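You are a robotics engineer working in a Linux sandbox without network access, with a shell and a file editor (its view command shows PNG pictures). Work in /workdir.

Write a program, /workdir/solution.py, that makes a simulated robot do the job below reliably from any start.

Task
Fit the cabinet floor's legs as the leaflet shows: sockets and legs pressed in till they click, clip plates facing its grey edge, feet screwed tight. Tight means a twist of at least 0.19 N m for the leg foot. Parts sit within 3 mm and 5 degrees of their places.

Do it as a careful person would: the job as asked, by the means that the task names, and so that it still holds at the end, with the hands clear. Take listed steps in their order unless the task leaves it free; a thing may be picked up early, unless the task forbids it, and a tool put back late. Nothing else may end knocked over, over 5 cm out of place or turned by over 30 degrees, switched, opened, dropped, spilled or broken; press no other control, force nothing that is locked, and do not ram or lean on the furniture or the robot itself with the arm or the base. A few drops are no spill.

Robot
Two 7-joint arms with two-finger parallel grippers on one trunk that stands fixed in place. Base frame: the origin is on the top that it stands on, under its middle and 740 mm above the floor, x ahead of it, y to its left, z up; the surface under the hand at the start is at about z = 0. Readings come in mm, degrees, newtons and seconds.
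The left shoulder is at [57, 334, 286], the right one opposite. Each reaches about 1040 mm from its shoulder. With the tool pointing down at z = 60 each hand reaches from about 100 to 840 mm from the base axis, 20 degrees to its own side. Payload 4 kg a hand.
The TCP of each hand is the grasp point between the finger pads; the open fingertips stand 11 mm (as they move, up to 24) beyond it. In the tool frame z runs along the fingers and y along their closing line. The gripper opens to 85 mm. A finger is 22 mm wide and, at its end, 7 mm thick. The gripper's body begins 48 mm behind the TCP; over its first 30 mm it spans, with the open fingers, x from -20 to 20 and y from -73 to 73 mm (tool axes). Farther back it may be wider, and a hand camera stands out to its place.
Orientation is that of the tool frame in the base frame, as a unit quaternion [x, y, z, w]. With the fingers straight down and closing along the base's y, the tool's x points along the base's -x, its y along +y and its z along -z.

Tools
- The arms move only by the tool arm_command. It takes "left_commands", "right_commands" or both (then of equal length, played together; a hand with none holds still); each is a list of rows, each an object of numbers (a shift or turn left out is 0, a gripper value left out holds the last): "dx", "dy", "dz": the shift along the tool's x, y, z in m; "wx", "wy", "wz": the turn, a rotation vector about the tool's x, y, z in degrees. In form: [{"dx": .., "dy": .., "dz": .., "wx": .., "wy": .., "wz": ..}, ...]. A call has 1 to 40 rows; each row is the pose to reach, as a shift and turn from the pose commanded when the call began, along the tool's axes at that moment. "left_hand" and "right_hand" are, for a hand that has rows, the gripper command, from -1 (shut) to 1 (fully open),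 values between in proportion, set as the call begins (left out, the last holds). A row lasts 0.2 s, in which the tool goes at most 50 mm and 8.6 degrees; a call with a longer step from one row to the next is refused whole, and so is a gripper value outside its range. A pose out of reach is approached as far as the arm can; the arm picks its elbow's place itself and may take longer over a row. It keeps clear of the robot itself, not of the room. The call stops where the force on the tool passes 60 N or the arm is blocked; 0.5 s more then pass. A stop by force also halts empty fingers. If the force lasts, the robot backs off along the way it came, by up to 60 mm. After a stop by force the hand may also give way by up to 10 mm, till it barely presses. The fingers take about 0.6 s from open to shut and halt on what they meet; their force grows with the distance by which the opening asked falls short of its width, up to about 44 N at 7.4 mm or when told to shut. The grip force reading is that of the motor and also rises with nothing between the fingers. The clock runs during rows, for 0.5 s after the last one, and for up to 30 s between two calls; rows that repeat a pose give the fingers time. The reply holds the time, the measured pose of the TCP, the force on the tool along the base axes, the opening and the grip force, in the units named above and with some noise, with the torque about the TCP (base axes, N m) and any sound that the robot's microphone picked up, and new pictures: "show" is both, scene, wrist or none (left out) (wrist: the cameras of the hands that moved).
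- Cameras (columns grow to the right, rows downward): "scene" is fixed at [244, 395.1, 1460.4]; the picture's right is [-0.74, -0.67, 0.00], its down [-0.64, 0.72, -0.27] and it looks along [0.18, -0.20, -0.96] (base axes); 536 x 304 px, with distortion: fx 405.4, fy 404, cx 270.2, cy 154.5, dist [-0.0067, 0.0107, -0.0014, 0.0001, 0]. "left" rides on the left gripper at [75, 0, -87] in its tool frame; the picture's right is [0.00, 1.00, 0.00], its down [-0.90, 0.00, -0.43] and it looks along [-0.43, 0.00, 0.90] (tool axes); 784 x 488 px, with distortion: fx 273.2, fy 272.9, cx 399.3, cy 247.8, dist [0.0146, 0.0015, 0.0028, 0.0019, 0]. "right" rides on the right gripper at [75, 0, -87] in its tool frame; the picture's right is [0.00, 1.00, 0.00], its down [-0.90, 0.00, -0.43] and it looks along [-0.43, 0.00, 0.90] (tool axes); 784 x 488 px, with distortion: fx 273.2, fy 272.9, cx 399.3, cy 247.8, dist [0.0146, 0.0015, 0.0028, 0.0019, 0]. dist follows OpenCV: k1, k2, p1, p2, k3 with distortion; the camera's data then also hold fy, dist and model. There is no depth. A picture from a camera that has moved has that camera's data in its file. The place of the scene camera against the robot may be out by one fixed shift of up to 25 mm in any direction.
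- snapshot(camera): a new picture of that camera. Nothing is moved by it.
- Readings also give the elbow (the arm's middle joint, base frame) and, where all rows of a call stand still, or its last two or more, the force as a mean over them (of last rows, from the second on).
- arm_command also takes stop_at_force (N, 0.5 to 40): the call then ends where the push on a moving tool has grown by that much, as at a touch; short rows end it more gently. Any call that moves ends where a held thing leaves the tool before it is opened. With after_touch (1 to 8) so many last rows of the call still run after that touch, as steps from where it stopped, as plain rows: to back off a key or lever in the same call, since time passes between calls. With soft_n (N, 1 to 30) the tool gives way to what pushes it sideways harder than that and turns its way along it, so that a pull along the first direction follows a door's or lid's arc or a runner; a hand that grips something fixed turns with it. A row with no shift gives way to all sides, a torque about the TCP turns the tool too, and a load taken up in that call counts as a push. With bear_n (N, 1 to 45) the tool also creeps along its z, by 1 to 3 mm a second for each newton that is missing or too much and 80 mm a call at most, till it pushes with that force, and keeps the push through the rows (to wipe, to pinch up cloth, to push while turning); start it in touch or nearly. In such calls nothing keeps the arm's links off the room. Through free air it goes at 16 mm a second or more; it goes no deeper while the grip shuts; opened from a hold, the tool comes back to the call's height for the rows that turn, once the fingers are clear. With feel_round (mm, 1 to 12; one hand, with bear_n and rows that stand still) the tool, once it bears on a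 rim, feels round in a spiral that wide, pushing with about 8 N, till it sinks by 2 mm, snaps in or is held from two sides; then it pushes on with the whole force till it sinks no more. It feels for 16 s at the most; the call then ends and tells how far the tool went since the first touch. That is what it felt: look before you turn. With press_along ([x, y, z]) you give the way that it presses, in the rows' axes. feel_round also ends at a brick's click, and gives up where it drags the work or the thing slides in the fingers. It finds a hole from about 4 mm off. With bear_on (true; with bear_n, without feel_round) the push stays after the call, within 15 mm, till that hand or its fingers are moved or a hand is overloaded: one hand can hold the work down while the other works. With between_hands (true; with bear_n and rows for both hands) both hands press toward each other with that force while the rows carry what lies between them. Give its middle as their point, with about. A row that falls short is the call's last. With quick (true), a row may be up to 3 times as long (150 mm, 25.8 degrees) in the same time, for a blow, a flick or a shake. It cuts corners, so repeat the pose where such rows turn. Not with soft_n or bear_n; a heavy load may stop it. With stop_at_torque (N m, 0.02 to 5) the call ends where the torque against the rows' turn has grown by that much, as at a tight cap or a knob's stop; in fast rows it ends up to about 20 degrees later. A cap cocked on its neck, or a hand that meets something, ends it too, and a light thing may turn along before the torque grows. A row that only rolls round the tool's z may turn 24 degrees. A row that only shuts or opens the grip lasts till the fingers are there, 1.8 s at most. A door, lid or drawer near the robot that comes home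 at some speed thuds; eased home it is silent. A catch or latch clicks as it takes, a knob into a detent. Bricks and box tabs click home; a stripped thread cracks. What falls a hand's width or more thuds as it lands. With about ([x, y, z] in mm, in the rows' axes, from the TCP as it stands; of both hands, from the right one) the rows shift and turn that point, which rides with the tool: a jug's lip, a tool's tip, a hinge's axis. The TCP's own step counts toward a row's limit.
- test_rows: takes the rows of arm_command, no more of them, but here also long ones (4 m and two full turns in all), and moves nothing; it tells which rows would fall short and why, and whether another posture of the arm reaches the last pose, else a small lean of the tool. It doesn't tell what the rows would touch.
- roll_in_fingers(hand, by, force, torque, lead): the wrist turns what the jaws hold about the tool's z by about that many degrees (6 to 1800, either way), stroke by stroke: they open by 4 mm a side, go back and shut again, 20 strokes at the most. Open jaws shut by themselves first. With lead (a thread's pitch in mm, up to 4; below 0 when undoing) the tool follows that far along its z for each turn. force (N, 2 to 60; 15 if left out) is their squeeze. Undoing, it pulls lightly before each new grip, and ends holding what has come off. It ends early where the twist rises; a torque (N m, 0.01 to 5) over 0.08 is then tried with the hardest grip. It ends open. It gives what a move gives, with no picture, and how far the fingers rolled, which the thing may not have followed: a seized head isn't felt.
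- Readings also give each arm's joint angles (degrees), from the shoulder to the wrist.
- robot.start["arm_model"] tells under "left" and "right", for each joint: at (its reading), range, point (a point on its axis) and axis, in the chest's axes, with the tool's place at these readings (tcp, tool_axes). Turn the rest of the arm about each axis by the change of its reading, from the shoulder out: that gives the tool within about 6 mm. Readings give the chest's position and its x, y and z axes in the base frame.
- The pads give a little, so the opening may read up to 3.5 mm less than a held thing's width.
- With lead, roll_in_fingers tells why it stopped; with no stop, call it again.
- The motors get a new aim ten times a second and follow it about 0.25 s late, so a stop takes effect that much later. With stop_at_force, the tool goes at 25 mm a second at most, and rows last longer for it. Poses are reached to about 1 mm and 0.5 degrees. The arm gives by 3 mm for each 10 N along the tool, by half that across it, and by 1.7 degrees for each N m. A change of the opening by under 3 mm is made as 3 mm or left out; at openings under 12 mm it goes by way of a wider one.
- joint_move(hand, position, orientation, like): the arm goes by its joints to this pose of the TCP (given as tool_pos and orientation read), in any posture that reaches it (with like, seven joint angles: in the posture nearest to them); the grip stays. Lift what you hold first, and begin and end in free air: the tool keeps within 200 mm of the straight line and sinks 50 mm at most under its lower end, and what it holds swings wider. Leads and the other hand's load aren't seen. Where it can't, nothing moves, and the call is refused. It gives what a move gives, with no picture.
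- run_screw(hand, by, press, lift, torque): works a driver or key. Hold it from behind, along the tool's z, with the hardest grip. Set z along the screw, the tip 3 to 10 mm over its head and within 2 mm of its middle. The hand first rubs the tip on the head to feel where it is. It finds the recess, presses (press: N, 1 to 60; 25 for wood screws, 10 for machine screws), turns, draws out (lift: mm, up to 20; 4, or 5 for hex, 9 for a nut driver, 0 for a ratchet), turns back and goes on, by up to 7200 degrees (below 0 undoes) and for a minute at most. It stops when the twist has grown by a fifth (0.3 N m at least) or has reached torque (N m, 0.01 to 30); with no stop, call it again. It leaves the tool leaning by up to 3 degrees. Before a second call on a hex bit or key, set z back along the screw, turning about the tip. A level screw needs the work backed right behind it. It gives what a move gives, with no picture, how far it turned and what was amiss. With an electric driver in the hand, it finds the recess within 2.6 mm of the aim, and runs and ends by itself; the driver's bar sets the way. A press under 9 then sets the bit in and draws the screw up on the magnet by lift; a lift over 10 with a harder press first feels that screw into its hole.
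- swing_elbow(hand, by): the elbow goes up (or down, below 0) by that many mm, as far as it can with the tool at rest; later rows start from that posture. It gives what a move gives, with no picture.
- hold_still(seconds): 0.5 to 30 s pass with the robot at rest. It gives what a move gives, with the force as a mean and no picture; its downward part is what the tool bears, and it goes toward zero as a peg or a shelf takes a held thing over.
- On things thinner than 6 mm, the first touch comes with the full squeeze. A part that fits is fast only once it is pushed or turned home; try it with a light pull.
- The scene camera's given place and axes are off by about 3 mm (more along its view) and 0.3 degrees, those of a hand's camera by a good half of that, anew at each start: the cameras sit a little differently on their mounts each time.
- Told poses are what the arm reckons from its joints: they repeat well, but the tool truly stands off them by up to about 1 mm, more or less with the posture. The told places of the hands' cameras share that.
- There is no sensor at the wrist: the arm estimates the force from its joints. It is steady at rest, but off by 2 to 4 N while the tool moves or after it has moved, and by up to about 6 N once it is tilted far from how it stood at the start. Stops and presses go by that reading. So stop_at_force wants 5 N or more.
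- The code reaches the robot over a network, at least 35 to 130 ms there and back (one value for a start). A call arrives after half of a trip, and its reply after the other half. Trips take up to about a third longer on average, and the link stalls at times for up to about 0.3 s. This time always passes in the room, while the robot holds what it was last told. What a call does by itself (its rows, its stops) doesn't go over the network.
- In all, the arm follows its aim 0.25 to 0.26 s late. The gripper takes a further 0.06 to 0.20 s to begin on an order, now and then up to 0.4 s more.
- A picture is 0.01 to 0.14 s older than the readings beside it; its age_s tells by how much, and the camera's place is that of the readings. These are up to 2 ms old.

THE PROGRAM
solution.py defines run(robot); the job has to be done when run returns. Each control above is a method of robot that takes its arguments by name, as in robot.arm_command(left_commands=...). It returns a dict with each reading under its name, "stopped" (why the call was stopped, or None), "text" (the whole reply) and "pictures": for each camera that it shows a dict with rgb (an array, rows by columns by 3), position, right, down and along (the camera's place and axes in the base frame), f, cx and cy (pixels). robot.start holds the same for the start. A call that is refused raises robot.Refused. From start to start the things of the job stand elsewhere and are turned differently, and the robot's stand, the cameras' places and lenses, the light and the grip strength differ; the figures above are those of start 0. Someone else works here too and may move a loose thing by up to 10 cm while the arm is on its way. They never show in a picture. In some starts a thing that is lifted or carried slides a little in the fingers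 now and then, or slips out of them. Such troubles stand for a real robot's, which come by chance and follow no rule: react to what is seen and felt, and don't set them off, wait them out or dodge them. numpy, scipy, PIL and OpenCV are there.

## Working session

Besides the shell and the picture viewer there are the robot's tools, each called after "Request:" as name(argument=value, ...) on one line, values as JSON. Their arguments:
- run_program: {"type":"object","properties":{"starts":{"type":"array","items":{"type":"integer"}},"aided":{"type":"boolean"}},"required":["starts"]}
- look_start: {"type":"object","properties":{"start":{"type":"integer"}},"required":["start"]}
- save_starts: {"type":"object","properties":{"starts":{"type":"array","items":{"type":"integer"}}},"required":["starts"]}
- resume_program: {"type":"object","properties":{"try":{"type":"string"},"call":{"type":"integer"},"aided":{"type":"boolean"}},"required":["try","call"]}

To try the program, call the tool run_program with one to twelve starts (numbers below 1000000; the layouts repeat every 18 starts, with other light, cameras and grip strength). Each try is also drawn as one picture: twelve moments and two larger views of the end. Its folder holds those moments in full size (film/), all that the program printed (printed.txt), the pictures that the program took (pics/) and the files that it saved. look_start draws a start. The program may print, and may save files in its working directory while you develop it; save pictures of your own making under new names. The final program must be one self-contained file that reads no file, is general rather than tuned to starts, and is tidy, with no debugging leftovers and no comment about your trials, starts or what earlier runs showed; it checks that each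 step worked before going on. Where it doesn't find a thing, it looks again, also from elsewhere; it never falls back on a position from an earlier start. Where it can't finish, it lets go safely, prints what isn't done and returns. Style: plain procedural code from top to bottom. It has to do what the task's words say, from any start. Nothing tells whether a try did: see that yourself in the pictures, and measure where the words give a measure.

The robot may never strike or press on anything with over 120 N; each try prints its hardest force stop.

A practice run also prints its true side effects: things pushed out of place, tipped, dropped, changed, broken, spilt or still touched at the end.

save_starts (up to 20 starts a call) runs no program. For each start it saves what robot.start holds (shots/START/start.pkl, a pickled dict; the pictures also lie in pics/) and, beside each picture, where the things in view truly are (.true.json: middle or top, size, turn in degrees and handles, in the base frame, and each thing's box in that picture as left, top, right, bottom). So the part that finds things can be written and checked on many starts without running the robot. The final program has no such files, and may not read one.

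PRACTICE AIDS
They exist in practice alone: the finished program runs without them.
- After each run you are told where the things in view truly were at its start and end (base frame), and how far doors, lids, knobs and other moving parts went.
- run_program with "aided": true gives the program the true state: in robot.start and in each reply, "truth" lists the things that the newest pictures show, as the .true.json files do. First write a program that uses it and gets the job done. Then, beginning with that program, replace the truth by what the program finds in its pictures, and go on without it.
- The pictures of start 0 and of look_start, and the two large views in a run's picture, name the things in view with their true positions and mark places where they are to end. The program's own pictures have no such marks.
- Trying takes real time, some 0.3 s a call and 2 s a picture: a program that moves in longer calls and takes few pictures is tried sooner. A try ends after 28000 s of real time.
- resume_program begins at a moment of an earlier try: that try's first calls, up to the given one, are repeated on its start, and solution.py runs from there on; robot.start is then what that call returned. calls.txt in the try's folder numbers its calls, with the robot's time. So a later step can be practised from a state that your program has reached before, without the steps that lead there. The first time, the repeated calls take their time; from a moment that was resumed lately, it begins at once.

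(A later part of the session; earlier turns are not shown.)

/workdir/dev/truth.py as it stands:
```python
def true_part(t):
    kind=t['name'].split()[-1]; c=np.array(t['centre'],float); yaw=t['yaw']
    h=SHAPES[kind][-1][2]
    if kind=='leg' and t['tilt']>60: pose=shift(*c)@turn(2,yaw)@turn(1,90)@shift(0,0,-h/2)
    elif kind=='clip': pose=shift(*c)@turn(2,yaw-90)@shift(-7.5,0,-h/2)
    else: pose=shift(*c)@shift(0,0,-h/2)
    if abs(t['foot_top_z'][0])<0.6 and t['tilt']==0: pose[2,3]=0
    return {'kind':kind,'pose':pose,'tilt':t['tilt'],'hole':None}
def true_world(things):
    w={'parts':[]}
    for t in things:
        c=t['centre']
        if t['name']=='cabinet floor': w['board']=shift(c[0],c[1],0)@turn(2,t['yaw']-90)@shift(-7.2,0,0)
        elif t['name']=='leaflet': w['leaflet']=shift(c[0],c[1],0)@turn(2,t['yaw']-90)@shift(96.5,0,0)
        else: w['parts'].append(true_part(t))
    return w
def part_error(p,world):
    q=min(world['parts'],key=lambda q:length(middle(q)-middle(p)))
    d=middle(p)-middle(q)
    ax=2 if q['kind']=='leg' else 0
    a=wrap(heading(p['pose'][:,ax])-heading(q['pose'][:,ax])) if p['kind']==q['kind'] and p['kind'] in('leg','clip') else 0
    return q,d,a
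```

```bash
cd /workdir && cat src/f_look.py
```

```text
# ---------------------------------------------------------------- looking round

def plainly_seen(cell, camera, points):
    """At which of these points on the table a part would show whole and from high enough."""
    eye = camera["pose"][:3, 3]
    corners = points[:, None] * [1, 1, 0] + grid([-35, 35], [-35, 35], 20).reshape(-1, 3)
    fitted = [part for part in cell["parts"] if part["hole"] is not None]
    return in_view(cell, camera, corners, 8.0, fitted).all(1) & (length(points - eye) < 1.5 * eye[2])


def look_at(cell, points, weights, distance, hands=HANDS):
    """Take a hand to where its camera sees most of these points; gives that hand, or None."""
    random, count, views = cell["random"], 240, []
    bearings = random.uniform(0, 360, count)
    tools = (turn(2, bearings) @ turn(1, 180 + 32 * random.uniform(0, 1, count) ** 2)
             @ turn(2, random.uniform(0, 360, count)) @ shift(0, 0, -distance))
    aims = points[random.choice(len(points), (count, 2), p=weights / weights.sum())]
    tools[:, :3, 3] += aims[:, 0] + np.clip((aims[:, 1] - aims[:, 0]) / 2, -120, 120)
    for hand in hands:
        other, camera = HANDS[hand == "left"], cell["cameras"][hand]
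        numbers, joints, costs = postures(cell, hand, tools[:, None], (0,))
        fixed = np.vstack([MAST, robot_spheres(cell, other, cell["rest"][other])])
        free = clearance(cell, hand, joints[:, 0], load_spheres(cell, hand), floor=60.0) > 35
        for number, posture, cost in list(zip(numbers[free], joints[free, 0], costs[free]))[:70]:
            spheres = np.vstack([fixed, robot_spheres(cell, hand, posture)])
            gain = weights @ plainly_seen(cell, dict(camera, pose=tools[number] @ camera["pose"], spheres=spheres), points)
            cost += 0.3 * travel_cost(joints_now(cell, hand), posture) + 40 * (cell["busy"] not in (hand, None))
            views.append((gain / (250 + cost), hand, posture))
    for gain, hand, posture in sorted(views, key=lambda view: -view[0])[:4]:
        if gain > 0 and go_to(cell, hand, posture):
            return hand
    return None


def board_points(cell, back=0.0, side=0.0):
    """Points on the table under the board, and that far behind it and to its sides."""
    xs, ys = np.arange(BOARD_X[0] - back, BOARD_X[1] + 1, 38), np.linspace(BOARD_Y[0] - side, BOARD_Y[1] + side, 11)
    return carry(cell["board"], grid(xs, ys, 0).reshape(-1, 3))


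def locate_board(cell):
    """Find the board from high above, which of its edges is the grey one, and the leaflet behind it.

    Gives the hand that looked and its picture, or nothing.
    """
    front_known = cell["leaflet"] is not None
    if cell["board"] is None:
        cell["board"] = (find_board(cell, take_picture(cell, "scene"), (400, 50)) + [shift(350, 80)])[0]
    for attempt in range(10):
        behind = front_known and cell["leaflet"] is None
        points = board_points(cell, 230.0 * behind, 40.0 + 80 * behind + 20 * attempt)
        hand = look_at(cell, points, np.ones(len(points)), 390)
        if hand is None:
            continue
        picture = take_picture(cell, hand)
        poses = find_board(cell, picture, cell["board"][:3, 3])
        if not poses:
            continue
        merits = [pose[:3, 0] @ cell["board"][:3, 0] if front_known else front_merit(cell, picture, pose) for pose in poses]
        move_board(cell, poses[int(np.argmax(merits))])
        if refit_board(cell, picture) and abs(merits[0] - merits[1]) > 0.15:
            front_known = True
            if cell["leaflet"] is None:
                cell["leaflet"] = find_leaflet(cell, picture)
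            if cell["leaflet"] is not None:
                return hand, picture
    return None, None


def board_in_place(cell, picture):
    """Fit the board to a close picture. Where that fails, find it anew from above, unless that was just done."""
    if refit_board(cell, picture) or cell["located"] == cell["rounds"] - 1:
        return True
    cell["located"] = cell["rounds"]
    locate_board(cell)
    return False


def calibrate(cell, hand):
    """Find how a hand's camera truly sits, from the board seen with the hand turned three ways."""
    points, views = board_points(cell), []
    if look_at(cell, points, np.exp(-(length(points - points.mean(0)) / 90) ** 2), 200, (hand,)) is None:
        return
    posture = joints_now(cell, hand)
    for roll in np.array([125.0, 0.0, -125.0]) * (1 if posture[6] > 0 else -1):
        posture[6] = roll
        if clearance(cell, hand, posture, load_spheres(cell, hand))[0] > 20 and go_to(cell, hand, posture):
            views.append(take_picture(cell, hand))
    if len(views) < 2 or not refit_board(cell, views[0]):
        return
    for _ in range(2):
        motion, mount, share = fit_edges([(picture, board_edges(cell, picture)) for picture in views], cell["board"],
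                                         (2.5, 2.5, 0.3, 0.1, 0.1, 0.3), (1.5, 1.5, 2.5, 0.25, 0.25, 0.25))
        if share > 0.6:
            move_board(cell, motion @ cell["board"])
            cell["mount"][hand] = cell["mount"][hand] @ mount
            for picture in views:
                picture["pose"] = picture["pose"] @ mount


def loose_parts(cell, kind=None):
    return [part for part in cell["parts"] if part["hole"] is None and kind in (None, part["kind"])]


def forget(cell, part):
    cell["parts"] = [other for other in cell["parts"] if other is not part]


def search_anew(cell, near):
    """All of the table counts as not yet seen, and most of all what is near this point."""
    points = carry(cell["board"], grid(np.arange(-400, 401, 50), np.arange(-700, 701, 50), 0).reshape(-1, 3))
    reach = np.min([length(points - arm["points"][0] * [1, 1, 0]) for arm in cell["arms"].values()], axis=0)
    cell["unseen"] = points[(reach > 70) & (reach < 1000) & (leaflet_distance(cell, points) > 10)
                            & (wall_distance(cell, points) > 0)]
    cell["focus"] = np.array(near)


def note_parts(cell, picture, near, half):
    """Bring what is known of the loose parts round a place up to what this picture shows."""
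    used = [part["kind"] for part in all_parts(cell) if part["hole"] is not None or "in_hand" in part]
    found = find_parts(cell, picture, near, half, [kind for kind in PLACES if used.count(kind) < len(PLACES[kind])])
    for part in loose_parts(cell):
        place, again = middle(part), settled(cell, picture, part)
        rivals = [new for new in found if length(middle(new) - place) < 35]
        found = [new for new in found if length(middle(new) - place) >= 35]
        if again["share"] > max([0.75] + [new["share"] + 0.1 for new in rivals]):
            rivals = [again]
        if any(length(middle(new) - place) > 8 or new["range"] - 80 < part["range"] for new in rivals):
            forget(cell, part)
            found += rivals
        elif not rivals and np.abs(place - near)[:2].max() < half - 40 and plainly_seen(cell, picture, place[None])[0]:
            forget(cell, part)
            search_anew(cell, place)
    cell["parts"] += found
    unseen = cell["unseen"]
    cell["unseen"] = unseen[~(plainly_seen(cell, picture, unseen) & (np.abs(unseen - near)[:, :2].max(1) < half - 40))]


def seen_again(cell, hand, part):
    """The part as the hand's camera shows it now; nothing if it is not where it was."""
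    place, part["range"] = middle(part), np.inf
    note_parts(cell, take_picture(cell, hand), place, 220)
    forget(cell, part)
    for seen in loose_parts(cell, part["kind"]):
        if length(middle(seen) - place) < 15:
            return seen
    search_anew(cell, place)
    return None


def find_missing(cell):
    """Look over the table till all parts are known, or no place is left to look at."""
    for _ in range(12):
        known = [part["kind"] for part in all_parts(cell)]
        if len(cell["unseen"]) == 0 or all(known.count(kind) >= len(PLACES[kind]) for kind in PLACES):
            return
        hand = look_at(cell, cell["unseen"], 1 / (1 + (length(cell["unseen"] - cell["focus"]) / 330) ** 4), 340)
        if hand is None:
            break
        picture = take_picture(cell, hand)
        refit_board(cell, picture)
        note_parts(cell, picture, picture["pose"][:3, 3], 560)
    cell["unseen"] = cell["unseen"][:0]
```

```bash
cd /workdir && cat src/g_task.py
```

```text
# ---------------------------------------------------------------- picking up and putting in

def grips(kind, upside_down=False):
    """The ways to hold a part, the best first: how awkward each is, the tool's pose in the part's frame, the width held.

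    The fingers always close across the part's axis; the tool leans from that axis.
    """
    width, low, depth = (UPSIDE_DOWN_GRIPS if upside_down else GRIPS)[kind]
    own = shift(0, 0, SHAPES[kind][-1][2]) @ turn(0, 180) if upside_down else np.eye(4)
    holds, ways = [(0, own @ shift(0, 0, low), width)], []
    if kind == "leg":
        holds.append((200, own @ shift(0, 0, 3), width))
    if kind == "clip":
        holds = [(30 * (about % 180 > 0), turn(2, about) @ holds[0][1], width) for about in (0, 180, 25, -25, 155, -155)]
        holds += [(40, shift(PLATE_FACE - CLIP_LENGTH / 2, 0, low) @ turn(2, about), CLIP_LENGTH) for about in (90, -90)]
    for cost, hold, width in holds:
        for lean in (0, 15, 30, 45, 60, 90, 110, 130):
            rise = depth * abs(np.cos(np.radians(lean))) + 11 * np.sin(np.radians(lean))
            ways += [(cost + 4 * abs(lean - 45 * (kind == "leg")),
                      hold @ shift(0, 0, rise) @ turn(1, 180 + signed) @ shift(0, 0, depth - finger_tip(width)), width)
                     for signed in {lean, -lean}]
    return sorted(ways, key=lambda way: way[0])


def alike(kind, pose, step=15):
    """The poses in which a part fills the same room, with its y level; a clip is the same either face up."""
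    upright = abs(pose[2, 2]) > 0.9
    if kind == "clip":
        return np.array([pose] + [pose @ shift(0, 0, SHAPES[kind][0][2]) @ turn(0, 180)] * (not upright))
    return pose @ turn(2, np.arange(0, 360, step if upright else 180))


def nearest_tool(cell, hand, tools):
    """Of these poses, the one turned most like the tool, and by how much it differs."""
    traces = (tools[:, :3, :3] * tool_now(cell, hand)[:3, :3]).sum((1, 2))
    return tools[np.argmax(traces)], np.degrees(np.arccos(np.clip((traces.max() - 1) / 2, -1, 1)))


def approach(tools):
    """For grasping poses, the stacks that lead to them from over the part and lift it."""
    tools = tools[tools[:, 2, 2] < -0.45]
    stacks = np.stack([tools] * 4, axis=1)
    back = UP - tools[:, :3, 2]
    stacks[:, :3, :3, 3] += np.array([85, 35, 0])[:, None] * (back / length(back)[:, None])[:, None]
    stacks[:, 3, 2, 3] += 75
    return stacks


def place_of(cell, hole, height):
    return cell["board"] @ shift(*HOLES[hole], height)


def stacked_in(cell, hole):
    return [part for part in cell["parts"] if hole is not None and part["hole"] == hole]


def goals_for(cell, kind, holes):
    """Where a part may go, by preference: to a hole, or else onto the board to be taken anew.

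    Each goal is a hole or None, the part's poses there, and how high over them to begin.
    """
    meets, _, home = HEIGHTS[kind]
    holes = [hole for hole in holes
             if all(part_distance(part, place_of(cell, hole, meets)[:3, 3]) > 30 for part in loose_parts(cell))]
    choices = [[(hole, alike(kind, place_of(cell, hole, home)), meets - home + 50) for hole in holes]]
    spots = [cell["board"] @ shift(0, y, BOARD_TOP) for y in (0, -45, 45)]
    taken = [middle(part) for part in loose_parts(cell)]
    spots = [spot for spot in spots if not any(30 < length(place - spot[:3, 3]) < 90 for place in taken)]
    for rest in RESTS[kind][:2]:
        poses = [(spot @ turn(2, np.arange(0, 360, 15)))[:, None] @ alike(kind, resting(kind, *rest), 180) for spot in spots]
        choices.append([(None, np.reshape(some, (-1, 4, 4)), 80.0) for some in poses])
    return choices


def plan_put(cell, hand, goals, in_hand, width):
    """The easiest of these goals for a part held so: its cost, the stack, its first joints, the goal."""
    plans, spheres = [(np.inf, None, None, None)], hand_spheres(width + 16)
    swept = np.vstack([spheres, hand_spheres(width)])
    for goal in goals:
        tools, stacked = goal[1] @ np.linalg.inv(in_hand), stacked_in(cell, goal[0])
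        tools = tools[tools[:, 2, 2] < -0.45]
        for part in stacked:
            tools = tools[(part_distance(part, carry(tools, swept[:, :3])) > swept[:, 3]).all(1)]
        stacks = np.stack([shift(0, 0, goal[2]) @ tools, tools], axis=1)
        plans.append(best_posture(cell, hand, stacks, spheres, stacked) + (goal,))
    return min(plans, key=lambda plan: plan[0])


def plan_pick(cell, kind, holes):
    """Choose a part, a hand and a grip that also suit where the part has to go."""
    ways = sorted([(part,) + way for part in loose_parts(cell, kind) for way in grips(kind, part["pose"][2, 2] < -0.9)],
                  key=lambda way: way[1])
    for goals in goals_for(cell, kind, holes):
        best, puts = (np.inf,), {}
        for part, awkward, grip, width in ways:
            for hand in HANDS if best[0] > awkward + 60 else ():
                key = (hand, grip.tobytes())
                if puts.get(key) == np.inf:
                    continue
                stacks = approach(alike(kind, part["pose"]) @ grip)
                cost, _, joints = best_posture(cell, hand, stacks, hand_spheres(width + 16), [part])
                if awkward + cost < best[0]:
                    if key not in puts:
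                        puts[key] = plan_put(cell, hand, goals, np.linalg.inv(grip), width)[0]
                    best = min(best, (awkward + cost + puts[key], hand, part, grip, width, joints), key=lambda plan: plan[0])
        if best[0] < np.inf:
            return best[1:]
    return None


def free_along(cell, hand, stack, skip):
    """Whether the hand has room at these poses, the arm keeping the posture that it has."""
    now = joints_now(cell, hand)
    joints = arm_joints(cell["arms"][hand], stack, now[2] * cell["arms"][hand]["sense"][2],
                        np.sign(now[5] * cell["arms"][hand]["sense"][5]))
    spheres = hand_spheres(cell["now"][hand + "_finger_gap"])
    return np.isfinite(joints).all() and clearance(cell, hand, joints, spheres, skip).min() > -2


def pick_up(cell, hand, part, grip, width, joints):
    """Look at a part from close by, take it and lift it; tells whether it is in the hand."""
    kind = part["kind"]
    if not go_to(cell, hand, joints):
        return False
    set_gap(cell, hand, width + 16)
    part = seen_again(cell, hand, part)
    if part is None:
        return False
    grasp, turned = nearest_tool(cell, hand, alike(kind, part["pose"]) @ grip)
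    stacks = approach(grasp[None])
    if turned > 15 or not free_along(cell, hand, stacks[0], [part]):
        return False
    over, near, _, lifted = stacks[0]
    if go_straight(cell, hand, shift(*(near[:3, 3] - over[:3, 3]) * 0.3) @ over) and go_straight(
            cell, hand, grasp, 5.0, stop_at_force=10):
        lying = abs(part["pose"][2, 2]) < 0.9
        spread = (1.5, 1.5, 0.6, 0, 0, 2 * (lying or kind == "clip"))
        pose, share = refit_part(cell, take_picture(cell, hand), part, shift(*middle(part)), spread)
        if share > 0.45 and abs(set_gap(cell, hand, 0) - width) < 4.5:
            forget(cell, part)
            part["in_hand"] = gripped(np.linalg.inv(tool_now(cell, hand)) @ pose, grip)
            part["width"], part["misses"], cell["held"][hand] = width, 0, part
            go_straight(cell, hand, lifted)
            return still_held(cell, hand)
        set_gap(cell, hand, width + 16)
    go_straight(cell, hand, over)
    part["range"] = np.inf
    return False


def gripped(in_hand, grip):
    """The closing fingers bring a part midway between them, with its axis along their faces."""
    axis = in_hand[:3, 2]
    flat = axis * [1, 0, 1] / length(axis * [1, 0, 1])
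    turned = nudge(np.r_[0, 0, 0, np.degrees(np.cross(axis, flat))]) @ in_hand
    turned[:3, 3] = in_hand[0, 3], np.linalg.inv(grip)[1, 3], in_hand[2, 3]
    return turned


def give_up_on(cell, part, near):
    """A part is not where it should be, so it has to be looked for, lying any way up."""
    forget(cell, part)
    cell["dropped"].add(part["kind"])
    search_anew(cell, near * [1, 1, 0])


def room_round(cell, part, moves):
    """How much room a loose part would have after each of these moves."""
    points = carry(part["pose"], part_spheres(part["kind"])[:, :3]) + moves[..., None, :]
    fixed = np.vstack([MAST] + [column_spheres(arm) for arm in cell["arms"].values()])
    rooms = [leaflet_distance(cell, points), sphere_distance(fixed, points)]
    rooms += [part_distance(other, points) for other in cell["parts"] if other is not part]
    if points[..., 2].min() < BOARD_TOP:
        rooms.append(board_distance(cell, points))
    return np.min(rooms, axis=(0, -1))


def shove(cell, part):
    """Push a part that cannot be taken to where it has more room or is nearer, with the shut fingertips."""
    place, spheres = middle(part), hand_spheres(0)
    moves = carry(turn(2, np.arange(0, 360, 15)), [60, 0, 0])
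    rooms = room_round(cell, part, moves[:, None] * np.linspace(0, 1, 5)[:, None])
    merits = np.minimum(rooms[:, -1], 70) - length(place + moves - cell["board"][:3, 3]) ** 2 / 1500
    merits += cell["random"].uniform(0, 2 * cell["setbacks"], len(moves)) + 10 * np.minimum(rooms.min(1) - rooms[:, 0], 0)
    tools = np.concatenate([turn(2, bearing) @ turn(1, 180 + tilt) @ turn(2, np.arange(0, 360, 45))
                            for tilt in (0, 25, 50) for bearing in range(0, 360 if tilt else 45, 30)])
    floor = BOARD_TOP * (board_distance(cell, place * [1, 1, 0]) < 0)
    tools[:, :3, 3] = place * [1, 1, 0] - carry(tools, [0, 0, finger_tip(0)])
    tools[:, 2, 3] += floor + 5 - (carry(tools, spheres[:, :3])[..., 2] - spheres[:, 3]).min(1)
    for move in moves[np.argsort(-merits)[:12]]:
        starts = np.stack([shift(*-share * move) @ tools for share in (0.6, 0.8, 1.0, 1.3)], axis=1)
        free = (part_distance(part, carry(starts, spheres[:, :3])) > spheres[:, 3] + 6).all(-1)
        starts = starts[np.arange(len(tools)), np.argmax(free, axis=1)][free.any(1)]
        stacks = np.stack([shift(0, 0, 70) @ starts, starts, shift(*0.5 * move) @ tools[free.any(1)]], axis=1)
        cost, stack, joints, hand = min([best_posture(cell, hand, stacks, spheres, [part]) + (hand,) for hand in HANDS],
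                                        key=lambda plan: plan[0])
        if cost < np.inf:
            set_gap(cell, hand, 0)
            if go_to(cell, hand, joints):
                if go_straight(cell, hand, stack[1], 5.0, stop_at_force=10):
                    go_straight(cell, hand, stack[2], 5.0, stop_at_force=12)
                draw_back(cell, hand, 70)
            give_up_on(cell, part, place)
            return


def take_next(cell, kind, holes):
    """Pick up a part of this kind; one that cannot be taken is looked at again, and then pushed clear."""
    find_missing(cell)
    plan, known = plan_pick(cell, kind, holes), loose_parts(cell, kind)
    if plan is not None and cell["setbacks"] % 6 < 5:
        return pick_up(cell, *plan)
    if not known:
        cell["searches"] += kind in cell["dropped"]
        cell["dropped"].add(kind)
        search_anew(cell, cell["board"][:3, 3])
        return False
    part = known[cell["setbacks"] % len(known)] if plan is None else plan[1]
    hand = look_at(cell, middle(part)[None], np.ones(1), 220)
    seen = part if hand is None else seen_again(cell, hand, part)
    if seen is not None and seen["pose"][:3, 2] @ part["pose"][:3, 2] > 0.95:
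        shove(cell, seen)
    return False


def still_held(cell, hand):
    part = cell["held"][hand]
    if part is not None and cell["now"][hand + "_finger_gap"] < part["width"] - 6:
        print("a %s slipped out of the fingers" % part["kind"])
        cell["held"][hand] = None
        give_up_on(cell, part, tool_now(cell, hand)[:3, 3])
    return cell["held"][hand] is not None


def check_hold(cell, hand, picture):
    """See whether the part has slid or turned in the fingers; a large change has to show clearly."""
    part, tool = cell["held"][hand], tool_now(cell, hand)
    seen, spin = dict(part, pose=tool @ part["in_hand"]), part["kind"] == "clip"
    frame = tool @ turn(1, np.degrees(np.arctan2(part["in_hand"][0, 2], part["in_hand"][2, 2])))
    pose, share = refit_part(cell, picture, seen, frame, (0.7, 0.3, 0.7, 0, 0.6, spin))
    slid, slid_share = refit_part(cell, picture, seen, frame, (3.5, 0.3, 3.5, 0, 4, 4 * spin))
    if max(share, slid_share) > 0.45:
        part["in_hand"] = np.linalg.inv(tool) @ (slid if slid_share > share + 0.1 else pose)


def lower_face(cell, hand):
    return (tool_now(cell, hand) @ cell["held"][hand]["in_hand"])[2, 3]


def insert(cell, hand, seat):
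    """Lower a part into or onto what takes it, feeling round if it lands on the rim; tells whether it is in."""
    kind = cell["held"][hand]["kind"]
    meets, loose, home = HEIGHTS[kind]
    lowest = home if kind == "clip" else loose

    def lands(force):
        touched = not go_up(cell, hand, lowest - 11 - lower_face(cell, hand), 2.0, stop_at_force=force)
        return still_held(cell, hand) and touched

    if not go_straight(cell, hand, shift(0, 0, meets + 7 - home) @ seat, 5.0, stop_at_force=10):
        return False
    free = push_now(cell, hand)
    if not lands(8):
        return False
    if lower_face(cell, hand) > (meets + loose) / 2:
        send(cell, "arm_command", **{hand + "_commands": [{}, {}]}, bear_n=8, feel_round=5,
             press_along=(-tool_now(cell, hand)[2, :3]).tolist())
        for _ in range(5):
            if push_now(cell, hand) - free > 4:
                go_up(cell, hand, (push_now(cell, hand) - free) / 2.5)
        cell["aim"][hand] = tool_now(cell, hand)
        if not (still_held(cell, hand) and lands(8)):
            return False
    inside = lowest - 5 < lower_face(cell, hand) < (meets + loose) / 2
    if inside and lower_face(cell, hand) > lowest + 15:
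        lands(26)
    return inside


def put_down(cell, hand, holes):
    """Take what the hand holds to one of these holes, else onto the board, else back; tells whether it let go."""
    part = cell["held"][hand]
    kind = part["kind"]
    for goals in goals_for(cell, kind, holes if part["misses"] < 3 else ()) + [[(None, part["pose"][None], 80.0)]]:
        _, _, joints, goal = plan_put(cell, hand, goals, part["in_hand"], part["width"])
        if goal is not None:
            break
    arrived = goal is not None and go_to(cell, hand, joints)
    if not still_held(cell, hand) or not arrived:
        part["misses"] += 1
        return False
    hole, poses, _ = goal
    before, picture = cell["board"], take_picture(cell, hand)
    check_hold(cell, hand, picture)
    if hole is not None and not board_in_place(cell, picture):
        return False
    part["misses"] += 1
    seat, turned = nearest_tool(cell, hand, cell["board"] @ np.linalg.inv(before) @ poses @ np.linalg.inv(part["in_hand"]))
    if turned > 12 or not free_along(cell, hand, seat[None], stacked_in(cell, hole)):
        return False
    cell["heard"], pose = "", seat @ part["in_hand"]
    if hole is None:
        if go_straight(cell, hand, shift(0, 0, 12) @ seat, 5.0, stop_at_force=10):
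            go_up(cell, hand, -26, 2.0, stop_at_force=8)
    elif insert(cell, hand, seat) or not still_held(cell, hand):
        face = (tool_now(cell, hand) @ part["in_hand"])[2, 3]
        pose = place_of(cell, hole, min(HEIGHTS[kind][1:], key=lambda height: abs(height - face)))
    else:
        go_up(cell, hand, 50)
        return False
    set_gap(cell, hand, part["width"] + 16)
    cell["held"][hand] = None
    cell["parts"].append({"kind": kind, "pose": pose, "hole": hole, "home": False, "range": np.inf})
    draw_back(cell, hand, 90)
    return True


# ---------------------------------------------------------------- pressing and screwing home

def stand_over(cell, part, gap, height, hands=HANDS):
    """Bring a hand upright over a fitted part, with room to go down to that height; gives the hand, or None."""
    hole, upright = part["hole"], turn(2, np.arange(0, 360, 15)) @ turn(1, 180)
    over = max(fitted["pose"][2, 3] + SHAPES[fitted["kind"]][-1][2] for fitted in stacked_in(cell, hole)) + 55
    stacks = np.stack([place_of(cell, hole, z) @ upright for z in (over, height)], axis=1)
    plans = [best_posture(cell, hand, stacks, hand_spheres(gap), stacked_in(cell, hole)) + (hand,) for hand in hands]
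    cost, _, joints, hand = min(plans, key=lambda plan: plan[0])
    if cost == np.inf or not go_to(cell, hand, joints) or not board_in_place(cell, take_picture(cell, hand)):
        return None
    set_gap(cell, hand, gap)
    return hand if go_straight(cell, hand, nearest_tool(cell, hand, place_of(cell, hole, over - 8) @ upright)[0]) else None


def proud(cell, hand, kind):
    """How far the fingertips are above the top that this part has when it is home."""
    return tool_now(cell, hand)[2, 3] - finger_tip(PRESS_GAPS[kind]) - HEIGHTS[kind][2] - SHAPES[kind][-1][2]


def feel_top(cell, hand, part):
    """Set the fingertips on the part under them; tells whether it is there, and in its seat."""
    kind = part["kind"]
    _, loose, home = HEIGHTS[kind]
    touched = not go_up(cell, hand, -proud(cell, hand, kind) - 10, 3.0, stop_at_force=8)
    if touched and -5 < proud(cell, hand, kind) < loose - home + 5:
        return True
    draw_back(cell, hand, 90)
    give_up_on(cell, part, middle(part))
    return False


def press_home(cell, part):
    """Press a part with the fingertips till it clicks, or a clip till it sits on the socket."""
    kind = part["kind"]
    if kind != "clip" and "snap" in cell["heard"]:
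        return True
    hand = stand_over(cell, part, PRESS_GAPS[kind], HEIGHTS[kind][2] + SHAPES[kind][-1][2] + finger_tip(PRESS_GAPS[kind]))
    if hand is None:
        return False
    free, pressed = push_now(cell, hand), False
    if not feel_top(cell, hand, part):
        return False
    for _ in range(30):
        push = push_now(cell, hand) - free
        pressed = proud(cell, hand, kind) < 1.5 and push > 25 if kind == "clip" else "snap" in cell["heard"]
        if pressed or push > 53 or not go_up(cell, hand, -np.clip((55 - push) / 3, 1.5, 6.0), 3.0, rest=1):
            break
    draw_back(cell, hand, 85 if kind == "clip" else 50)
    return pressed


def face_front(cell, part):
    """See whether a fitted clip's plate faces the grey edge; if it does not, turn the clip on its leg."""
    hole, home = part["hole"], HEIGHTS["clip"][2]
    ahead = carry(place_of(cell, hole, 0), grid([40, 70], [-30, 0, 30], 0).reshape(-1, 3))
    part["pose"] = place_of(cell, hole, home)
    hand = look_at(cell, ahead, np.ones(len(ahead)), 170) or look_at(cell, ahead, np.ones(len(ahead)), 220)
    picture = None if hand is None else take_picture(cell, hand)
    if picture is None or not board_in_place(cell, picture):
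        return False
    place = place_of(cell, hole, home)
    fits = [refit_part(cell, picture, dict(part, pose=place @ turn(2, off)), place, (0.4, 0.4, 0.6, 0, 0, 5))
            for off in (0, -15, 15)]
    pose = max(fits, key=lambda fit: fit[1])[0]
    if abs(wrap(heading(pose[:, 0]) - heading(place[:, 0]))) < 3:
        return True
    for _, grip, width in grips("clip"):
        for hand in HANDS:
            _, stack, joints, goal = plan_put(cell, hand, [(hole, pose[None], 100.0)], np.linalg.inv(grip), width)
            if goal is not None and go_to(cell, hand, joints):
                set_gap(cell, hand, width + 16)
                if go_straight(cell, hand, stack[1], 5.0, stop_at_force=10):
                    set_gap(cell, hand, width - 4)
                    go_straight(cell, hand, place @ grip, 5.0, rest=2)
                    set_gap(cell, hand, width + 16)
                draw_back(cell, hand, 100)
                return False
    return False


def screwing_room(cell, hand, part):
    """The least room for an arm as it turns a foot, its elbow swinging to either side."""
    tools = place_of(cell, part["hole"], HEIGHTS["foot"][2]) @ turn(2, np.arange(0, 360, 30)) @ grips("foot")[0][1]
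    joints = np.vstack([arm_joints(cell["arms"][hand], tools, swivel, 1) for swivel in (-60, 0, 60)])
    if not (joint_room(cell["arms"][hand], joints * [1, 1, 1, 1, 1, 1, 0]) > 3).all():
        return -np.inf
    return clearance(cell, hand, joints, hand_spheres(70), stacked_in(cell, part["hole"])).min()


def screw_home(cell, part):
    """Run a foot down its thread till the twist rises, and feel that it is down."""
    _, grip, width = grips("foot")[0]
    rooms = {hand: min(screwing_room(cell, hand, part), 25) for hand in HANDS}
    height = part["pose"][2, 3] + grip[2, 3]
    hand = stand_over(cell, part, width + 16, height, [hand for hand in HANDS if rooms[hand] == max(rooms.values())])
    if hand is None:
        return False
    stopped = None
    if (go_up(cell, hand, height - tool_now(cell, hand)[2, 3], 5.0, stop_at_force=10)
            and abs(set_gap(cell, hand, width - 8) - width) < 4.5):
        for _ in range(4):
            stopped = stopped or send(cell, "roll_in_fingers", hand=hand, by=1300, force=20, torque=TWIST, lead=PITCH)["stopped"]
        cell["aim"][hand] = tool_now(cell, hand)
    set_gap(cell, hand, width + 16)
    draw_back(cell, hand, 40)
    set_gap(cell, hand, PRESS_GAPS["foot"])
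    if not feel_top(cell, hand, part):
        return False
    above = proud(cell, hand, "foot")
    part["pose"] = place_of(cell, part["hole"], HEIGHTS["foot"][2] + max(above, 0))
    draw_back(cell, hand, 50)
    return "twist" in str(stopped) and above < 2


# ---------------------------------------------------------------- the job

def make_fast(cell, part):
    if part["kind"] == "foot":
        return screw_home(cell, part)
    return press_home(cell, part) and (part["kind"] != "clip" or face_front(cell, part))


def fit_all(cell, kind):
    """One of the leaflet's steps; gives the holes at which it is not done."""
    while True:
        placed = [part for part in cell["parts"] if part["kind"] == kind and part["hole"] is not None]
        loose = [part for part in placed if not part["home"]]
        holes = [hole for hole in PLACES[kind] if hole not in [part["hole"] for part in placed]]
        holding = [hand for hand in HANDS if cell["held"][hand] is not None]
        cell["rounds"] += 1
        if not (holes or loose) or cell["setbacks"] > 18 or cell["rounds"] > 180:
            return holes + [part["hole"] for part in loose]
        if loose:
            part = loose[0]
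            done = part["home"] = make_fast(cell, part)
            if done:
                part["pose"] = place_of(cell, part["hole"], HEIGHTS[kind][2])
                cell["setbacks"] = cell["searches"] = 0
        elif holding:
            done = put_down(cell, holding[0], holes)
        else:
            done = take_next(cell, kind, holes)
        cell["setbacks"] += not done


def begin(robot):
    start = robot.start
    cell = {"robot": robot, "now": dict(start), "heard": "", "random": np.random.default_rng(0), "busy": None,
            "arms": {hand: arm_geometry(start, hand) for hand in HANDS}, "held": dict.fromkeys(HANDS),
            "mount": {name: np.eye(4) for name in HANDS + ("scene",)}, "cameras": {}, "aim": {}, "rest": {},
            "board": None, "leaflet": None, "parts": [], "dropped": set(),
            "setbacks": 0, "searches": 0, "rounds": 0, "located": None}
    for hand in HANDS:
        camera, tool = camera_of(start["pictures"][hand]), tool_now(cell, hand)
        cell["cameras"][hand], cell["aim"][hand] = dict(camera, pose=np.linalg.inv(tool) @ camera["pose"]), tool
        go_up(cell, hand, max(LEAFLET_RISE + 95 - tool[2, 3], 1))
        cell["rest"][hand] = joints_now(cell, hand)
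    return cell


def do_job(cell):
    for kind in PLACES:
        undone = fit_all(cell, kind)
        if undone:
            print("not done: the %s at %d of the holes, and the leaflet's later steps" % (kind, len(undone)))
            break
    else:
        print("done: sockets, legs, clips and feet are fitted")
    for side in HANDS:
        for _ in range(3):
            if cell["held"][side] is not None:
                put_down(cell, side, ())
    if cell["busy"] is not None:
        go_to(cell, cell["busy"], rest_posture(cell, cell["busy"]))


def run(robot):
    cell = begin(robot)
    hand, picture = locate_board(cell)
    if hand is None:
        print("not done: the board or the leaflet was not found, so nothing is fitted")
        return
    search_anew(cell, cell["board"][:3, 3])
    note_parts(cell, picture, picture["pose"][:3, 3], 560)
    for side in (hand, HANDS[hand == "left"]):
        fold_away(cell, side)
    for side in HANDS:
        calibrate(cell, side)
    do_job(cell)
```

```bash
cd /workdir && ls dev tmp runs && cat dev/mk.py && cat dev/logwrap.py && cat dev/sum.sh dev/lg.sh
```

```text
dev:
camu.py
e1.py
e10.py
e11.py
e2.py
e3.py
e4.py
e5.py
e6.py
e6b.py
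e7.py
e8.py
e9.py
exp_base.py
lg.sh
lib.py
logwrap.py
mk.py
mont.py
replay.py
st1.py
sum.sh
truth.py
why.py
x_survey.py

runs:
002_start1
003_start1
004_start1
005_start1
006_start1
007_start1
008_start1
009_start1
010_start1
011_start1
012_start1
013_start1
014_start1
015_start1
016_start1
017_start1
018_start1
019_start1
020_start1
021_start0
021_start12
022_start12
023_start10
023_start5
024_start18
024_start20
024_start21
024_start22
024_start24
024_start25
024_start29
024_start33

tmp:
a.png
b.png
col.py
j1.py
j2.py
j3.py
j4.py
k1.py
lay.png
lay.py
m.png
m0.png
m1.png
mont.py
o1.png
p1.py
p2.py
pa.txt
pb.txt
r1.py
r10.py
r11.py
r2.py
r3.py
r4.py
r5.py
r6.py
r7.py
r8.py
r9.py
sol_build.py
src_020b
src_024
t1.py
v1.py
v2.py
v3.py
v4.py
v5.py
import sys,os,base64,glob
# mk.py [extra.py] [run_folder call]
src=''.join(open('/workdir/src/'+n).read() for n in sorted(os.listdir('/workdir/src')) if n.endswith('.py'))
args=sys.argv[1:]
if args==['final']: open('/workdir/solution.py','w').write(src); sys.exit()
src+='\n\n'+open('/workdir/dev/truth.py').read()+open('/workdir/dev/logwrap.py').read()
src+='\ndef _resumed(cell):\n    do_job(cell)\n'
extra=[a for a in args if a.endswith('.py')]; args=[a for a in args if not a.endswith('.py')]
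if args:
    f=glob.glob('/workdir/runs/%s*/**/state_%04d.pkl'%(args[0],int(args[1])),recursive=True)[0]
    src+='\n_CALL=%d\n_STATE=%r\n'%(int(args[1]),base64.b64encode(open(f,'rb').read()))
for e in extra: src+='\n'+open(e).read()
open('/workdir/solution.py','w').write(src)


import pickle as _pk, time as _tm, sys as _sys, base64 as _b64, traceback as _tb
_L={'truth':None,'n':0}
def _say(*a): print(*a,file=_L['f'],flush=True)
def _r(v,n=1): return np.round(np.asarray(v,float),n).tolist()
class _Log:
    def __init__(s,r):
        s.r=r; s.start=r.start; s.Refused=r.Refused; _L['f']=open('log.txt','w'); s.t=_tm.time()
    def __getattr__(s,name):
        def call(**kw):
            hand=kw.get('hand') or kw.get('camera') or ('left' if 'left_commands' in kw else 'right')
            short={k:(np.round(v,0).astype(int).tolist() if k in('position','like') else round(v,2) if isinstance(v,float) else v) for k,v in kw.items() if not k.endswith('commands') and k not in('orientation','hand','camera','position','press_along','like')}
            if name=='arm_command':
                rows=kw[hand+'_commands']; short['n']=len(rows); short['to']=[round(rows[-1].get(k,0)*(1000 if k[0]=='d' else 1),1) for k in('dx','dy','dz','wx','wy','wz')]
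            try: r=getattr(s.r,name)(**kw)
            except s.Refused as e:
                _say('   REFUSED',name,hand,short,kw.get('like'),e); _L['n']+=0; raise
            _L['n']+=1
            if name=='snapshot':
                if r.get('truth'): _L['truth']=true_world(r['truth']['things'] if isinstance(r['truth'],dict) else r['truth'])
                _L['pics']=_L.get('pics',0)+1
                _say(_L['n'],'snap',hand); return r
            if name=='test_rows': return r
            extra=[l for l in r['text'].split('\n') if not l.startswith(('left_','right_','chest','time','left joints','right joints'))]
            off=''
            if name=='joint_move' and np.abs(np.array(kw['like'])-r[hand+'_joint angles']).max()>3: off='OFFPOSTURE'+str(_r(kw['like'],0))
            _say(_L['n'],'t%.0f'%r['time'],name[:5],hand[0],' '.join('%s=%s'%(k[:8],v) for k,v in short.items()),'->',r[hand+'_tool_pos'],'F',r[hand+'_ft_force'],'Tz',r[hand+'_wrist_torque'][2],'gap',r[hand+'_finger_gap'],'q',np.round(r[hand+'_joint angles']).astype(int).tolist(),off,[e.replace("the force on the tool changed by as much as was asked; the commanded pose now lies on the row's line, as far along as the tool got",'TOUCH') for e in extra] or '')
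            return r
        return call
def _desc(p):
    s='%s%s'%(p['kind'],_r(middle(p)))
    if abs(p['pose'][2,2])<0.99 or p['pose'][2,2]<0: s+=' tilt%.0f>%.0f'%(np.degrees(np.arccos(p['pose'][2,2])),heading(p['pose'][:,2]))
    elif p['kind']=='clip': s+=' yaw%.1f'%heading(p['pose'][:,0])
    if 'merit' in p: s+=' m%.2f'%p['merit']
    if _L['truth'] and _L['truth']['parts']:
        q,d,a=part_error(p,_L['truth']); s+=' err%s,%.0f%s'%(_r(d),a,'' if q['kind']==p['kind'] else ' WRONGKIND')
    return s
def _board(cell):
    b=cell['board']; s='board %s %.2f'%(_r(b[:2,3]),heading(b[:,0]))
    if _L['truth'] and 'board' in _L['truth']:
        t=_L['truth']['board']; s+=' err%s,%.1f'%(_r((b-t)[:2,3]),wrap(heading(b[:,0])-heading(t[:,0])))
    return s
def _hook(name,after=None,before=None):
    if name not in globals(): return
    f=globals()[name]
    def g(*a,**k):
        if before: before(*a,**k)
        t=_tm.process_time(); r=f(*a,**k)
        if after: after(r,*a,**k)
        return r
    globals()[name]=g
def _fit(r,*a,**k): _L['share']=r[2]
_hook('fit_edges',_fit)
_hook('refit_board',lambda r,cell,*a,**k:_say('   #',_board(cell),'share %.2f'%_L['share'],r))
_hook('front_merit',lambda r,cell,picture,pose:_say('   # front',_r(pose[:2,3]),_r(heading(pose[:,0])),'share %.2f merit %.2f'%(_L['share'],r)))
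_hook('blemish',lambda r,picture,part:_say('   #     blemish %.2f'%r,_desc(part)) if r>0 else None)
_hook('find_leaflet',lambda r,*a,**k:_say('   # leaflet',None if r is None else (_r(r[:2,3]),_r(heading(r[:,0]))),'share %.2f'%_L['share'],'true',(_r(_L['truth']['leaflet'][:2,3]),_r(heading(_L['truth']['leaflet'][:,0]))) if _L['truth'] and 'leaflet' in _L['truth'] else None))
_hook('find_parts',lambda r,*a,**k:[_say('   #   seen',_desc(p)) for p in r])
def _rp(r,cell,picture,part,*a,**k):
    if _sys._getframe(2).f_code.co_name not in('find_parts','settled'): _say('   # refit',_sys._getframe(2).f_code.co_name,_desc(dict(part,pose=r[0])),'moved',_r(middle(dict(part,pose=r[0]))-middle(part)),'turned',_r(Rotation.from_matrix(r[0][:3,:3]@part['pose'][:3,:3].T).as_rotvec(degrees=True)),'share %.2f'%r[1])
_hook('refit_part',_rp)
_hook('calibrate',lambda r,cell,hand:_say('   # mount',hand,_r(cell['mount'][hand][:3,3],2),_r(Rotation.from_matrix(cell['mount'][hand][:3,:3]).as_rotvec(degrees=True),2),'share %.2f'%_L['share'],_board(cell)))
_hook('find_way',lambda r,*a:_say('   # NO WAY') if r is None else None)
def _state(cell,name='state'):
    _pk.dump({k:v for k,v in cell.items() if k not in('robot','now')}|{'_truth':_L['truth'],'_pic':_L.get('pics'),'now':{k:v for k,v in cell['now'].items() if k not in('pictures','truth')}},open(name+'_%04d.pkl'%_L['n'],'wb'))
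_hook('take_picture',lambda r,cell,name:_state(cell,'snap'))
def _step(name,tell):
    def before(cell,*a,**k):
        if name!='pick_up': _state(cell)
        _say('##',name,tell(cell,*a,**k))
    _hook(name,lambda r,cell,*a,**k:_say('## ->',name,'OK' if r else 'FAILED'),before)
_hook('find_missing',None,lambda cell:_state(cell))
_hook('plan_pick',lambda r,cell,kind,holes:_say('## NO PLAN',kind,holes,[_desc(p) for p in loose_parts(cell,kind)]) if r is None else None)
_step('pick_up',lambda cell,hand,part,grip,width,*a:'%s %s lean %.0f width %.0f'%(hand,_desc(part),np.degrees(np.arccos(-grip[2,2])),width))
_step('put_down',lambda cell,hand,holes:'%s %s %s'%(hand,cell['held'][hand]['kind'],holes))
_step('press_home',lambda cell,part:'%s hole %d'%(part['kind'],part['hole']))
_step('screw_home',lambda cell,part:'%s hole %d'%(part['kind'],part['hole']))
_hook('insert',lambda r,cell,hand,*a:_say('   # insert',r,'lower face %.1f'%lower_face(cell,hand) if cell['held'][hand] else 'lost'))
_hook('feel_top',lambda r,cell,hand,part:_say('   # top',r,'proud %.1f'%proud(cell,hand,part['kind'])))
_hook('check_hold',lambda r,cell,hand,*a:_say('   # held now',_desc(all_parts(cell)[-1])),lambda cell,hand,*a:None)
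_step('face_front',lambda cell,part:'hole %d'%part['hole'])
_step('shove',lambda cell,part:_desc(part))
_hook('seen_again',lambda r,*a:_say('   # again',r and _desc(r)+' share %.2f'%r['share']))
_hook('locate_board',None,lambda cell:_say('## locate_board'))
_run=run
def run(robot):
    w=_Log(robot)
    try:
        if globals().get('_STATE'):
            cell=_pk.loads(_b64.b64decode(_STATE)); cell['robot']=w; cell.setdefault('searches',0); cell['now'].update(robot.start); _L['n']=_CALL
            _resumed(cell)
        else: _run(w)
    except Exception:
        _say(_tb.format_exc()); print(_tb.format_exc()[-600:])
    _say('real time %.0f'%(_tm.time()-w.t))
#!/bin/bash
# sum.sh RUN : anomalies of each try
for d in /workdir/runs/$1*; do echo "== $(basename $d): $(tr '\n' ';' < $d/printed.txt | cut -c1-300)"; grep -n "^## \|NO WAY\|REFUSED\|Trace\|insert False\|top False\|real time\|force on the tool passed\|blocked\|thud\|crack" $d/log.txt | awk '/## ->.*FAILED/{print prev " => FAILED"} /## [a-z]/{prev=$0} /NO WAY|REFUSED|Trace|False|NO PLAN|real time|passed|blocked|thud|crack/{print} /locate_board/{if(n++)print}' | cut -c1-${2:-170}; done
#!/bin/bash
# lg.sh run from to : compact log
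grep -v "joint\|snap \|blemish" /workdir/runs/$1*/log.txt | sed -E 's/ q \[[^]]*\]//; s/arm_c //; s/(left|right)_ha[a-z]*=/grip=/; s/n=1 to=\[0, 0, 0, 0, 0, 0\]//; s/, -?0\.[0-9], -?0\.[0-9], -?0\.[0-9]\] ->/] ->/; s/stopped in row [0-9]+ \((left|right) hand\): //; s/ Tz [-0-9.]+//' | cut -c1-${4:-220} | sed -n "$2,$3p"
```

```bash
cd /workdir && python3 - <<'E'
p='src/f_look.py'; s=open(p).read()
s=s.replace('''if again["share"] > max([0.75] + [new["share"] + 0.1 for new in rivals]):''','''if again["share"] > max([new["share"] + 0.1 for new in rivals], default=0.75):''')
open(p,'w').write(s)
E
cat tmp/r11.py; cat tmp/j3.py; cat dev/replay.py; grep "^##" runs/024_start33/log.txt | tail -30 | cut -c1-200
```

```text
exec(open('/workdir/dev/replay.py').read())
def d(q): return '%s%s t%.0f s%.2f r%.0f'%(q['kind'],middle(q).round().tolist(),np.degrees(np.arccos(q['pose'][2,2])),q.get('share',0),q['range'])
for run,k,c in (('024_start18',314,[810,-55,0]),('024_start21',281,[164,413,0]),('024_start29',69,[577,243,0])):
  for n,f,p,(step,nxt) in snaps(run):
    if n!=k: continue
    cell,hand,pic,shot=load_snap(f,p)
    cell['parts']=pickle.load(open(sorted(g for g in glob.glob(run_dir(run)+'/state_*') if int(g[-8:-4])<k)[-1],'rb'))['parts']
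    before=list(cell['parts']); t=time.time()
    note_parts(cell,pic,np.array(c),220); print(run,'%.1fs'%(time.time()-t))
    print('  gone',[d(q) for q in before if not any(q is o for o in cell['parts'])]); print('  new',[d(q) for q in cell['parts'] if not any(q is o for o in before)])
    print('  again',[d(settled(cell,pic,q)) for q in before if q['hole'] is None and length(middle(q)-c)<330])
exec(open('/workdir/dev/replay.py').read())
np.set_printoptions(suppress=True,linewidth=200,precision=0)
for f in ['runs/023_start5/state_0151.pkl','runs/023_start5/state_0276.pkl']:
    cell=pickle.load(open(f,'rb')); part=cell['held']['right']; cell['setbacks']=0; part['misses']=0
    holes=[0,1,2,3] if '151' in f else [2]
    for goals in goals_for(cell,'leg',holes):
        c,_,joints,goal=plan_put(cell,'right',goals,part['in_hand'],32)
        if goal is not None: break
    t=time.time(); way=find_way(cell,'right',joints); print(c,goal[0],time.time()-t); print(np.array(way))
    print(np.array([arm_frames(cell['arms']['right'],h)[0][0,:3,3] for a,b in zip(way,way[1:]) for h in hops(cell['arms']['right'],a,b)]))
exec(open('/workdir/dev/lib.py').read())
import re
def run_dir(run): return glob.glob('/workdir/runs/%s*'%run)[0]
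def snaps(run):
    d=run_dir(run); pics=sorted([f for f in glob.glob(d+'/pics/*.png') if not os.path.basename(f).startswith('000')],key=lambda f:int(os.path.basename(f).split('_')[0]))
    lines=open(d+'/log.txt').read().split('\n'); ctx={}; step=''
    for i,l in enumerate(lines):
        if l.startswith('## ') and not l.startswith('## ->'): step=l[3:]
        m=re.match(r'(\d+) snap',l)
        if m: ctx[int(m.group(1))]=(step,lines[i+1])
    for f,p in zip(sorted(glob.glob(d+'/snap_*.pkl')),pics):
        n=int(f[-8:-4]); yield n,f,p,ctx.get(n,('',''))
def load_snap(f,p):
    cell=pickle.load(open(f,'rb')); cell.setdefault('searches',0); j=json.load(open(p[:-4]+'.json')); name=os.path.basename(p)[:-4].split('_')[1]
    shot=dict(j.get('camera',j) if isinstance(j.get('camera',j),dict) else j); shot['rgb']=cv2.imread(p)[:,:,::-1].copy()
    return cell,name,S.develop(cell,name,shot),shot
def overlay(shot,picture,edge_sets,crop=None,scale=2,gamma=0.6):
    maps=cv2.initUndistortRectifyMap(picture['lens'],np.array(shot['dist']),None,picture['lens'],picture['size'],cv2.CV_32FC1)
    im=cv2.remap(shot['rgb'][:,:,::-1],*maps,cv2.INTER_CUBIC); im=np.uint8(255*(im/255.)**gamma)
    im=cv2.resize(im,None,fx=scale,fy=scale,interpolation=cv2.INTER_CUBIC)
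    for edges,c in edge_sets:
        for x,y in (project(picture,edges[:,0])+0.5)*scale-0.5: cv2.circle(im,(int(x*16),int(y*16)),12,c,-1,cv2.LINE_AA,4)
    if crop: im=im[crop[1]*scale:crop[3]*scale,crop[0]*scale:crop[2]*scale]
    return im
def sheet(ims,cols,out):
    ims=ims+[ims[0]*0]*(-len(ims)%cols); cv2.imwrite(out,np.vstack([np.hstack(ims[i:i+cols]) for i in range(0,len(ims),cols)]))
## -> pick_up OK
## put_down left leg [0, 1, 2, 3]
## -> put_down OK
## press_home leg hole 1
## -> press_home OK
## pick_up right leg[474.3, -377.0, 16.0] tilt90>-91 m1.52 lean 45 width 32
## -> pick_up OK
## put_down right leg [0, 2, 3]
## -> put_down OK
## press_home leg hole 3
## -> press_home OK
## pick_up left leg[198.3, -256.8, 16.0] tilt90>145 m1.56 lean 45 width 32
## -> pick_up OK
## put_down left leg [0, 2]
## -> put_down OK
## press_home leg hole 0
## -> press_home OK
## NO PLAN leg [2] ['leg[521.9, -92.0, 16.0] tilt90>112 m1.34']
## NO PLAN leg [2] ['leg[521.9, -92.0, 16.0] tilt90>112 m1.34']
## NO PLAN leg [2] ['leg[521.9, -92.0, 16.0] tilt90>112 m1.34']
## NO PLAN leg [2] ['leg[521.9, -92.0, 16.0] tilt90>112 m1.34']
## NO PLAN leg [2] ['leg[521.9, -92.0, 16.0] tilt90>112 m1.34']
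## NO PLAN leg [2] ['leg[521.9, -92.0, 16.0] tilt90>112 m1.34']
## NO PLAN leg [2] ['leg[521.9, -92.0, 16.0] tilt90>112 m1.34']
## NO PLAN leg [2] ['leg[521.9, -92.0, 16.0] tilt90>112 m1.34']
## NO PLAN leg [2] ['leg[521.9, -92.0, 16.0] tilt90>112 m1.34']
## NO PLAN leg [2] ['leg[521.9, -92.0, 16.0] tilt90>112 m1.34']
## NO PLAN leg [2] ['leg[521.9, -92.0, 16.0] tilt90>112 m1.34']
## NO PLAN leg [2] ['leg[521.9, -92.0, 16.0] tilt90>112 m1.34']
## NO PLAN leg [2] ['leg[521.9, -92.0, 16.0] tilt90>112 m1.34']
```

```bash
cd /workdir && python3 tmp/r11.py; ls runs/024_start33/state_02[45]* runs/024_start29/state_01[0-3]*; python3 dev/mk.py 024_start33 253 && python3 -c "import ast;ast.parse(open('solution.py').read())"
```

```text
024_start18 0.6s
  gone ['clip[810.0, -56.0, 9.0] t0 s0.00 r259']
  new ['clip[810.0, -55.0, 9.0] t0 s0.95 r196']
  again ['clip[810.0, -55.0, 9.0] t0 s0.95 r196']
024_start21 2.9s
  gone ['clip[164.0, 414.0, 9.0] t0 s0.00 r303']
  new ['clip[164.0, 414.0, 9.0] t0 s0.93 r196']
  again ['clip[164.0, 414.0, 9.0] t0 s0.93 r196']
024_start29 3.8s
  gone ['socket[578.0, 243.0, 18.0] t0 s0.00 rinf', 'foot[458.0, 212.0, 20.0] t0 s0.00 r212']
  new ['socket[519.0, 260.0, 18.0] t0 s0.89 r207', 'foot[456.0, 213.0, 20.0] t0 s0.71 r205']
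  again ['socket[829.0, 77.0, 18.0] t0 s0.68 r379', 'socket[571.0, 245.0, 18.0] t0 s0.08 r208', 'foot[456.0, 213.0, 20.0] t0 s0.71 r205', 'foot[358.0, 232.0, 20.0] t0 s0.00 r257']
runs/024_start29/state_0102.pkl
runs/024_start29/state_0107.pkl
runs/024_start29/state_0115.pkl
runs/024_start29/state_0126.pkl
runs/024_start33/state_0240.pkl
runs/024_start33/state_0253.pkl
```

Request:
resume_program(try="024_start33", call=253)

```text
start 33: the program ran to its end; ended at 596 s after 36 calls; force stops 0; side effects: legs leg0 is still touched; picture: runs/025_start33/film.png
truly, at the start (base frame, mm): toe kick clip middle [511.0, 352.0, 9.0], turned 54.0 degrees; toe kick clip middle [503.0, 474.0, 9.0], turned -21.0 degrees; leg socket middle [57.0, 163.0, 18.0], turned 122.0 degrees; cabinet leg middle [517.0, -245.0, 16.0], turned 156.0 degrees; leg foot middle [362.0, -158.0, 21.0], turned 164.0 degrees; cabinet leg middle [199.0, -255.0, 16.0], turned 145.0 degrees; leg foot middle [266.0, -158.0, 21.0], turned 61.0 degrees; leg socket middle [275.0, 555.0, 18.0], turned -54.0 degrees; cabinet leg middle [475.0, -374.0, 16.0], turned -91.0 degrees; leg foot middle [96.0, -233.0, 21.0], turned -43.0 degrees; leg socket middle [341.0, 415.0, 18.0], turned 117.0 degrees; cabinet leg middle [62.0, -112.0, 16.0], turned -47.0 degrees; leg foot middle [260.0, -348.0, 21.0], turned 90.0 degrees; leaflet middle [650.0, 86.0, 133.0], turned -93.0 degrees; cabinet floor middle [307.0, 100.0, 10.0], turned -90.0 degrees
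truly, at the end (base frame, mm): toe kick clip middle [511.0, 352.0, 9.0], turned 54.0 degrees; toe kick clip middle [503.0, 474.0, 9.0], turned -21.0 degrees; leg socket middle [249.0, 235.0, 29.0], turned 106.0 degrees; cabinet leg middle [640.0, 169.0, 637.0], turned 88.0 degrees; leg foot middle [362.0, -158.0, 21.0], turned 164.0 degrees; leg socket middle [249.0, -35.0, 29.0], turned -53.0 degrees; cabinet leg middle [249.0, 235.0, 67.0], turned -90.0 degrees; leg foot middle [266.0, -158.0, 21.0], turned 61.0 degrees; leg socket middle [379.0, 235.0, 29.0], turned -159.0 degrees; cabinet leg middle [379.0, -35.0, 67.0], turned -59.0 degrees; leg foot middle [96.0, -233.0, 21.0], turned -43.0 degrees; leg socket middle [379.0, -35.0, 29.0], turned -156.0 degrees; cabinet leg middle [249.0, -35.0, 67.0], turned -1.0 degrees; leg foot middle [260.0, -348.0, 21.0], turned 90.0 degrees
not done: the leg at 1 of the holes, and the leaflet's later steps
```

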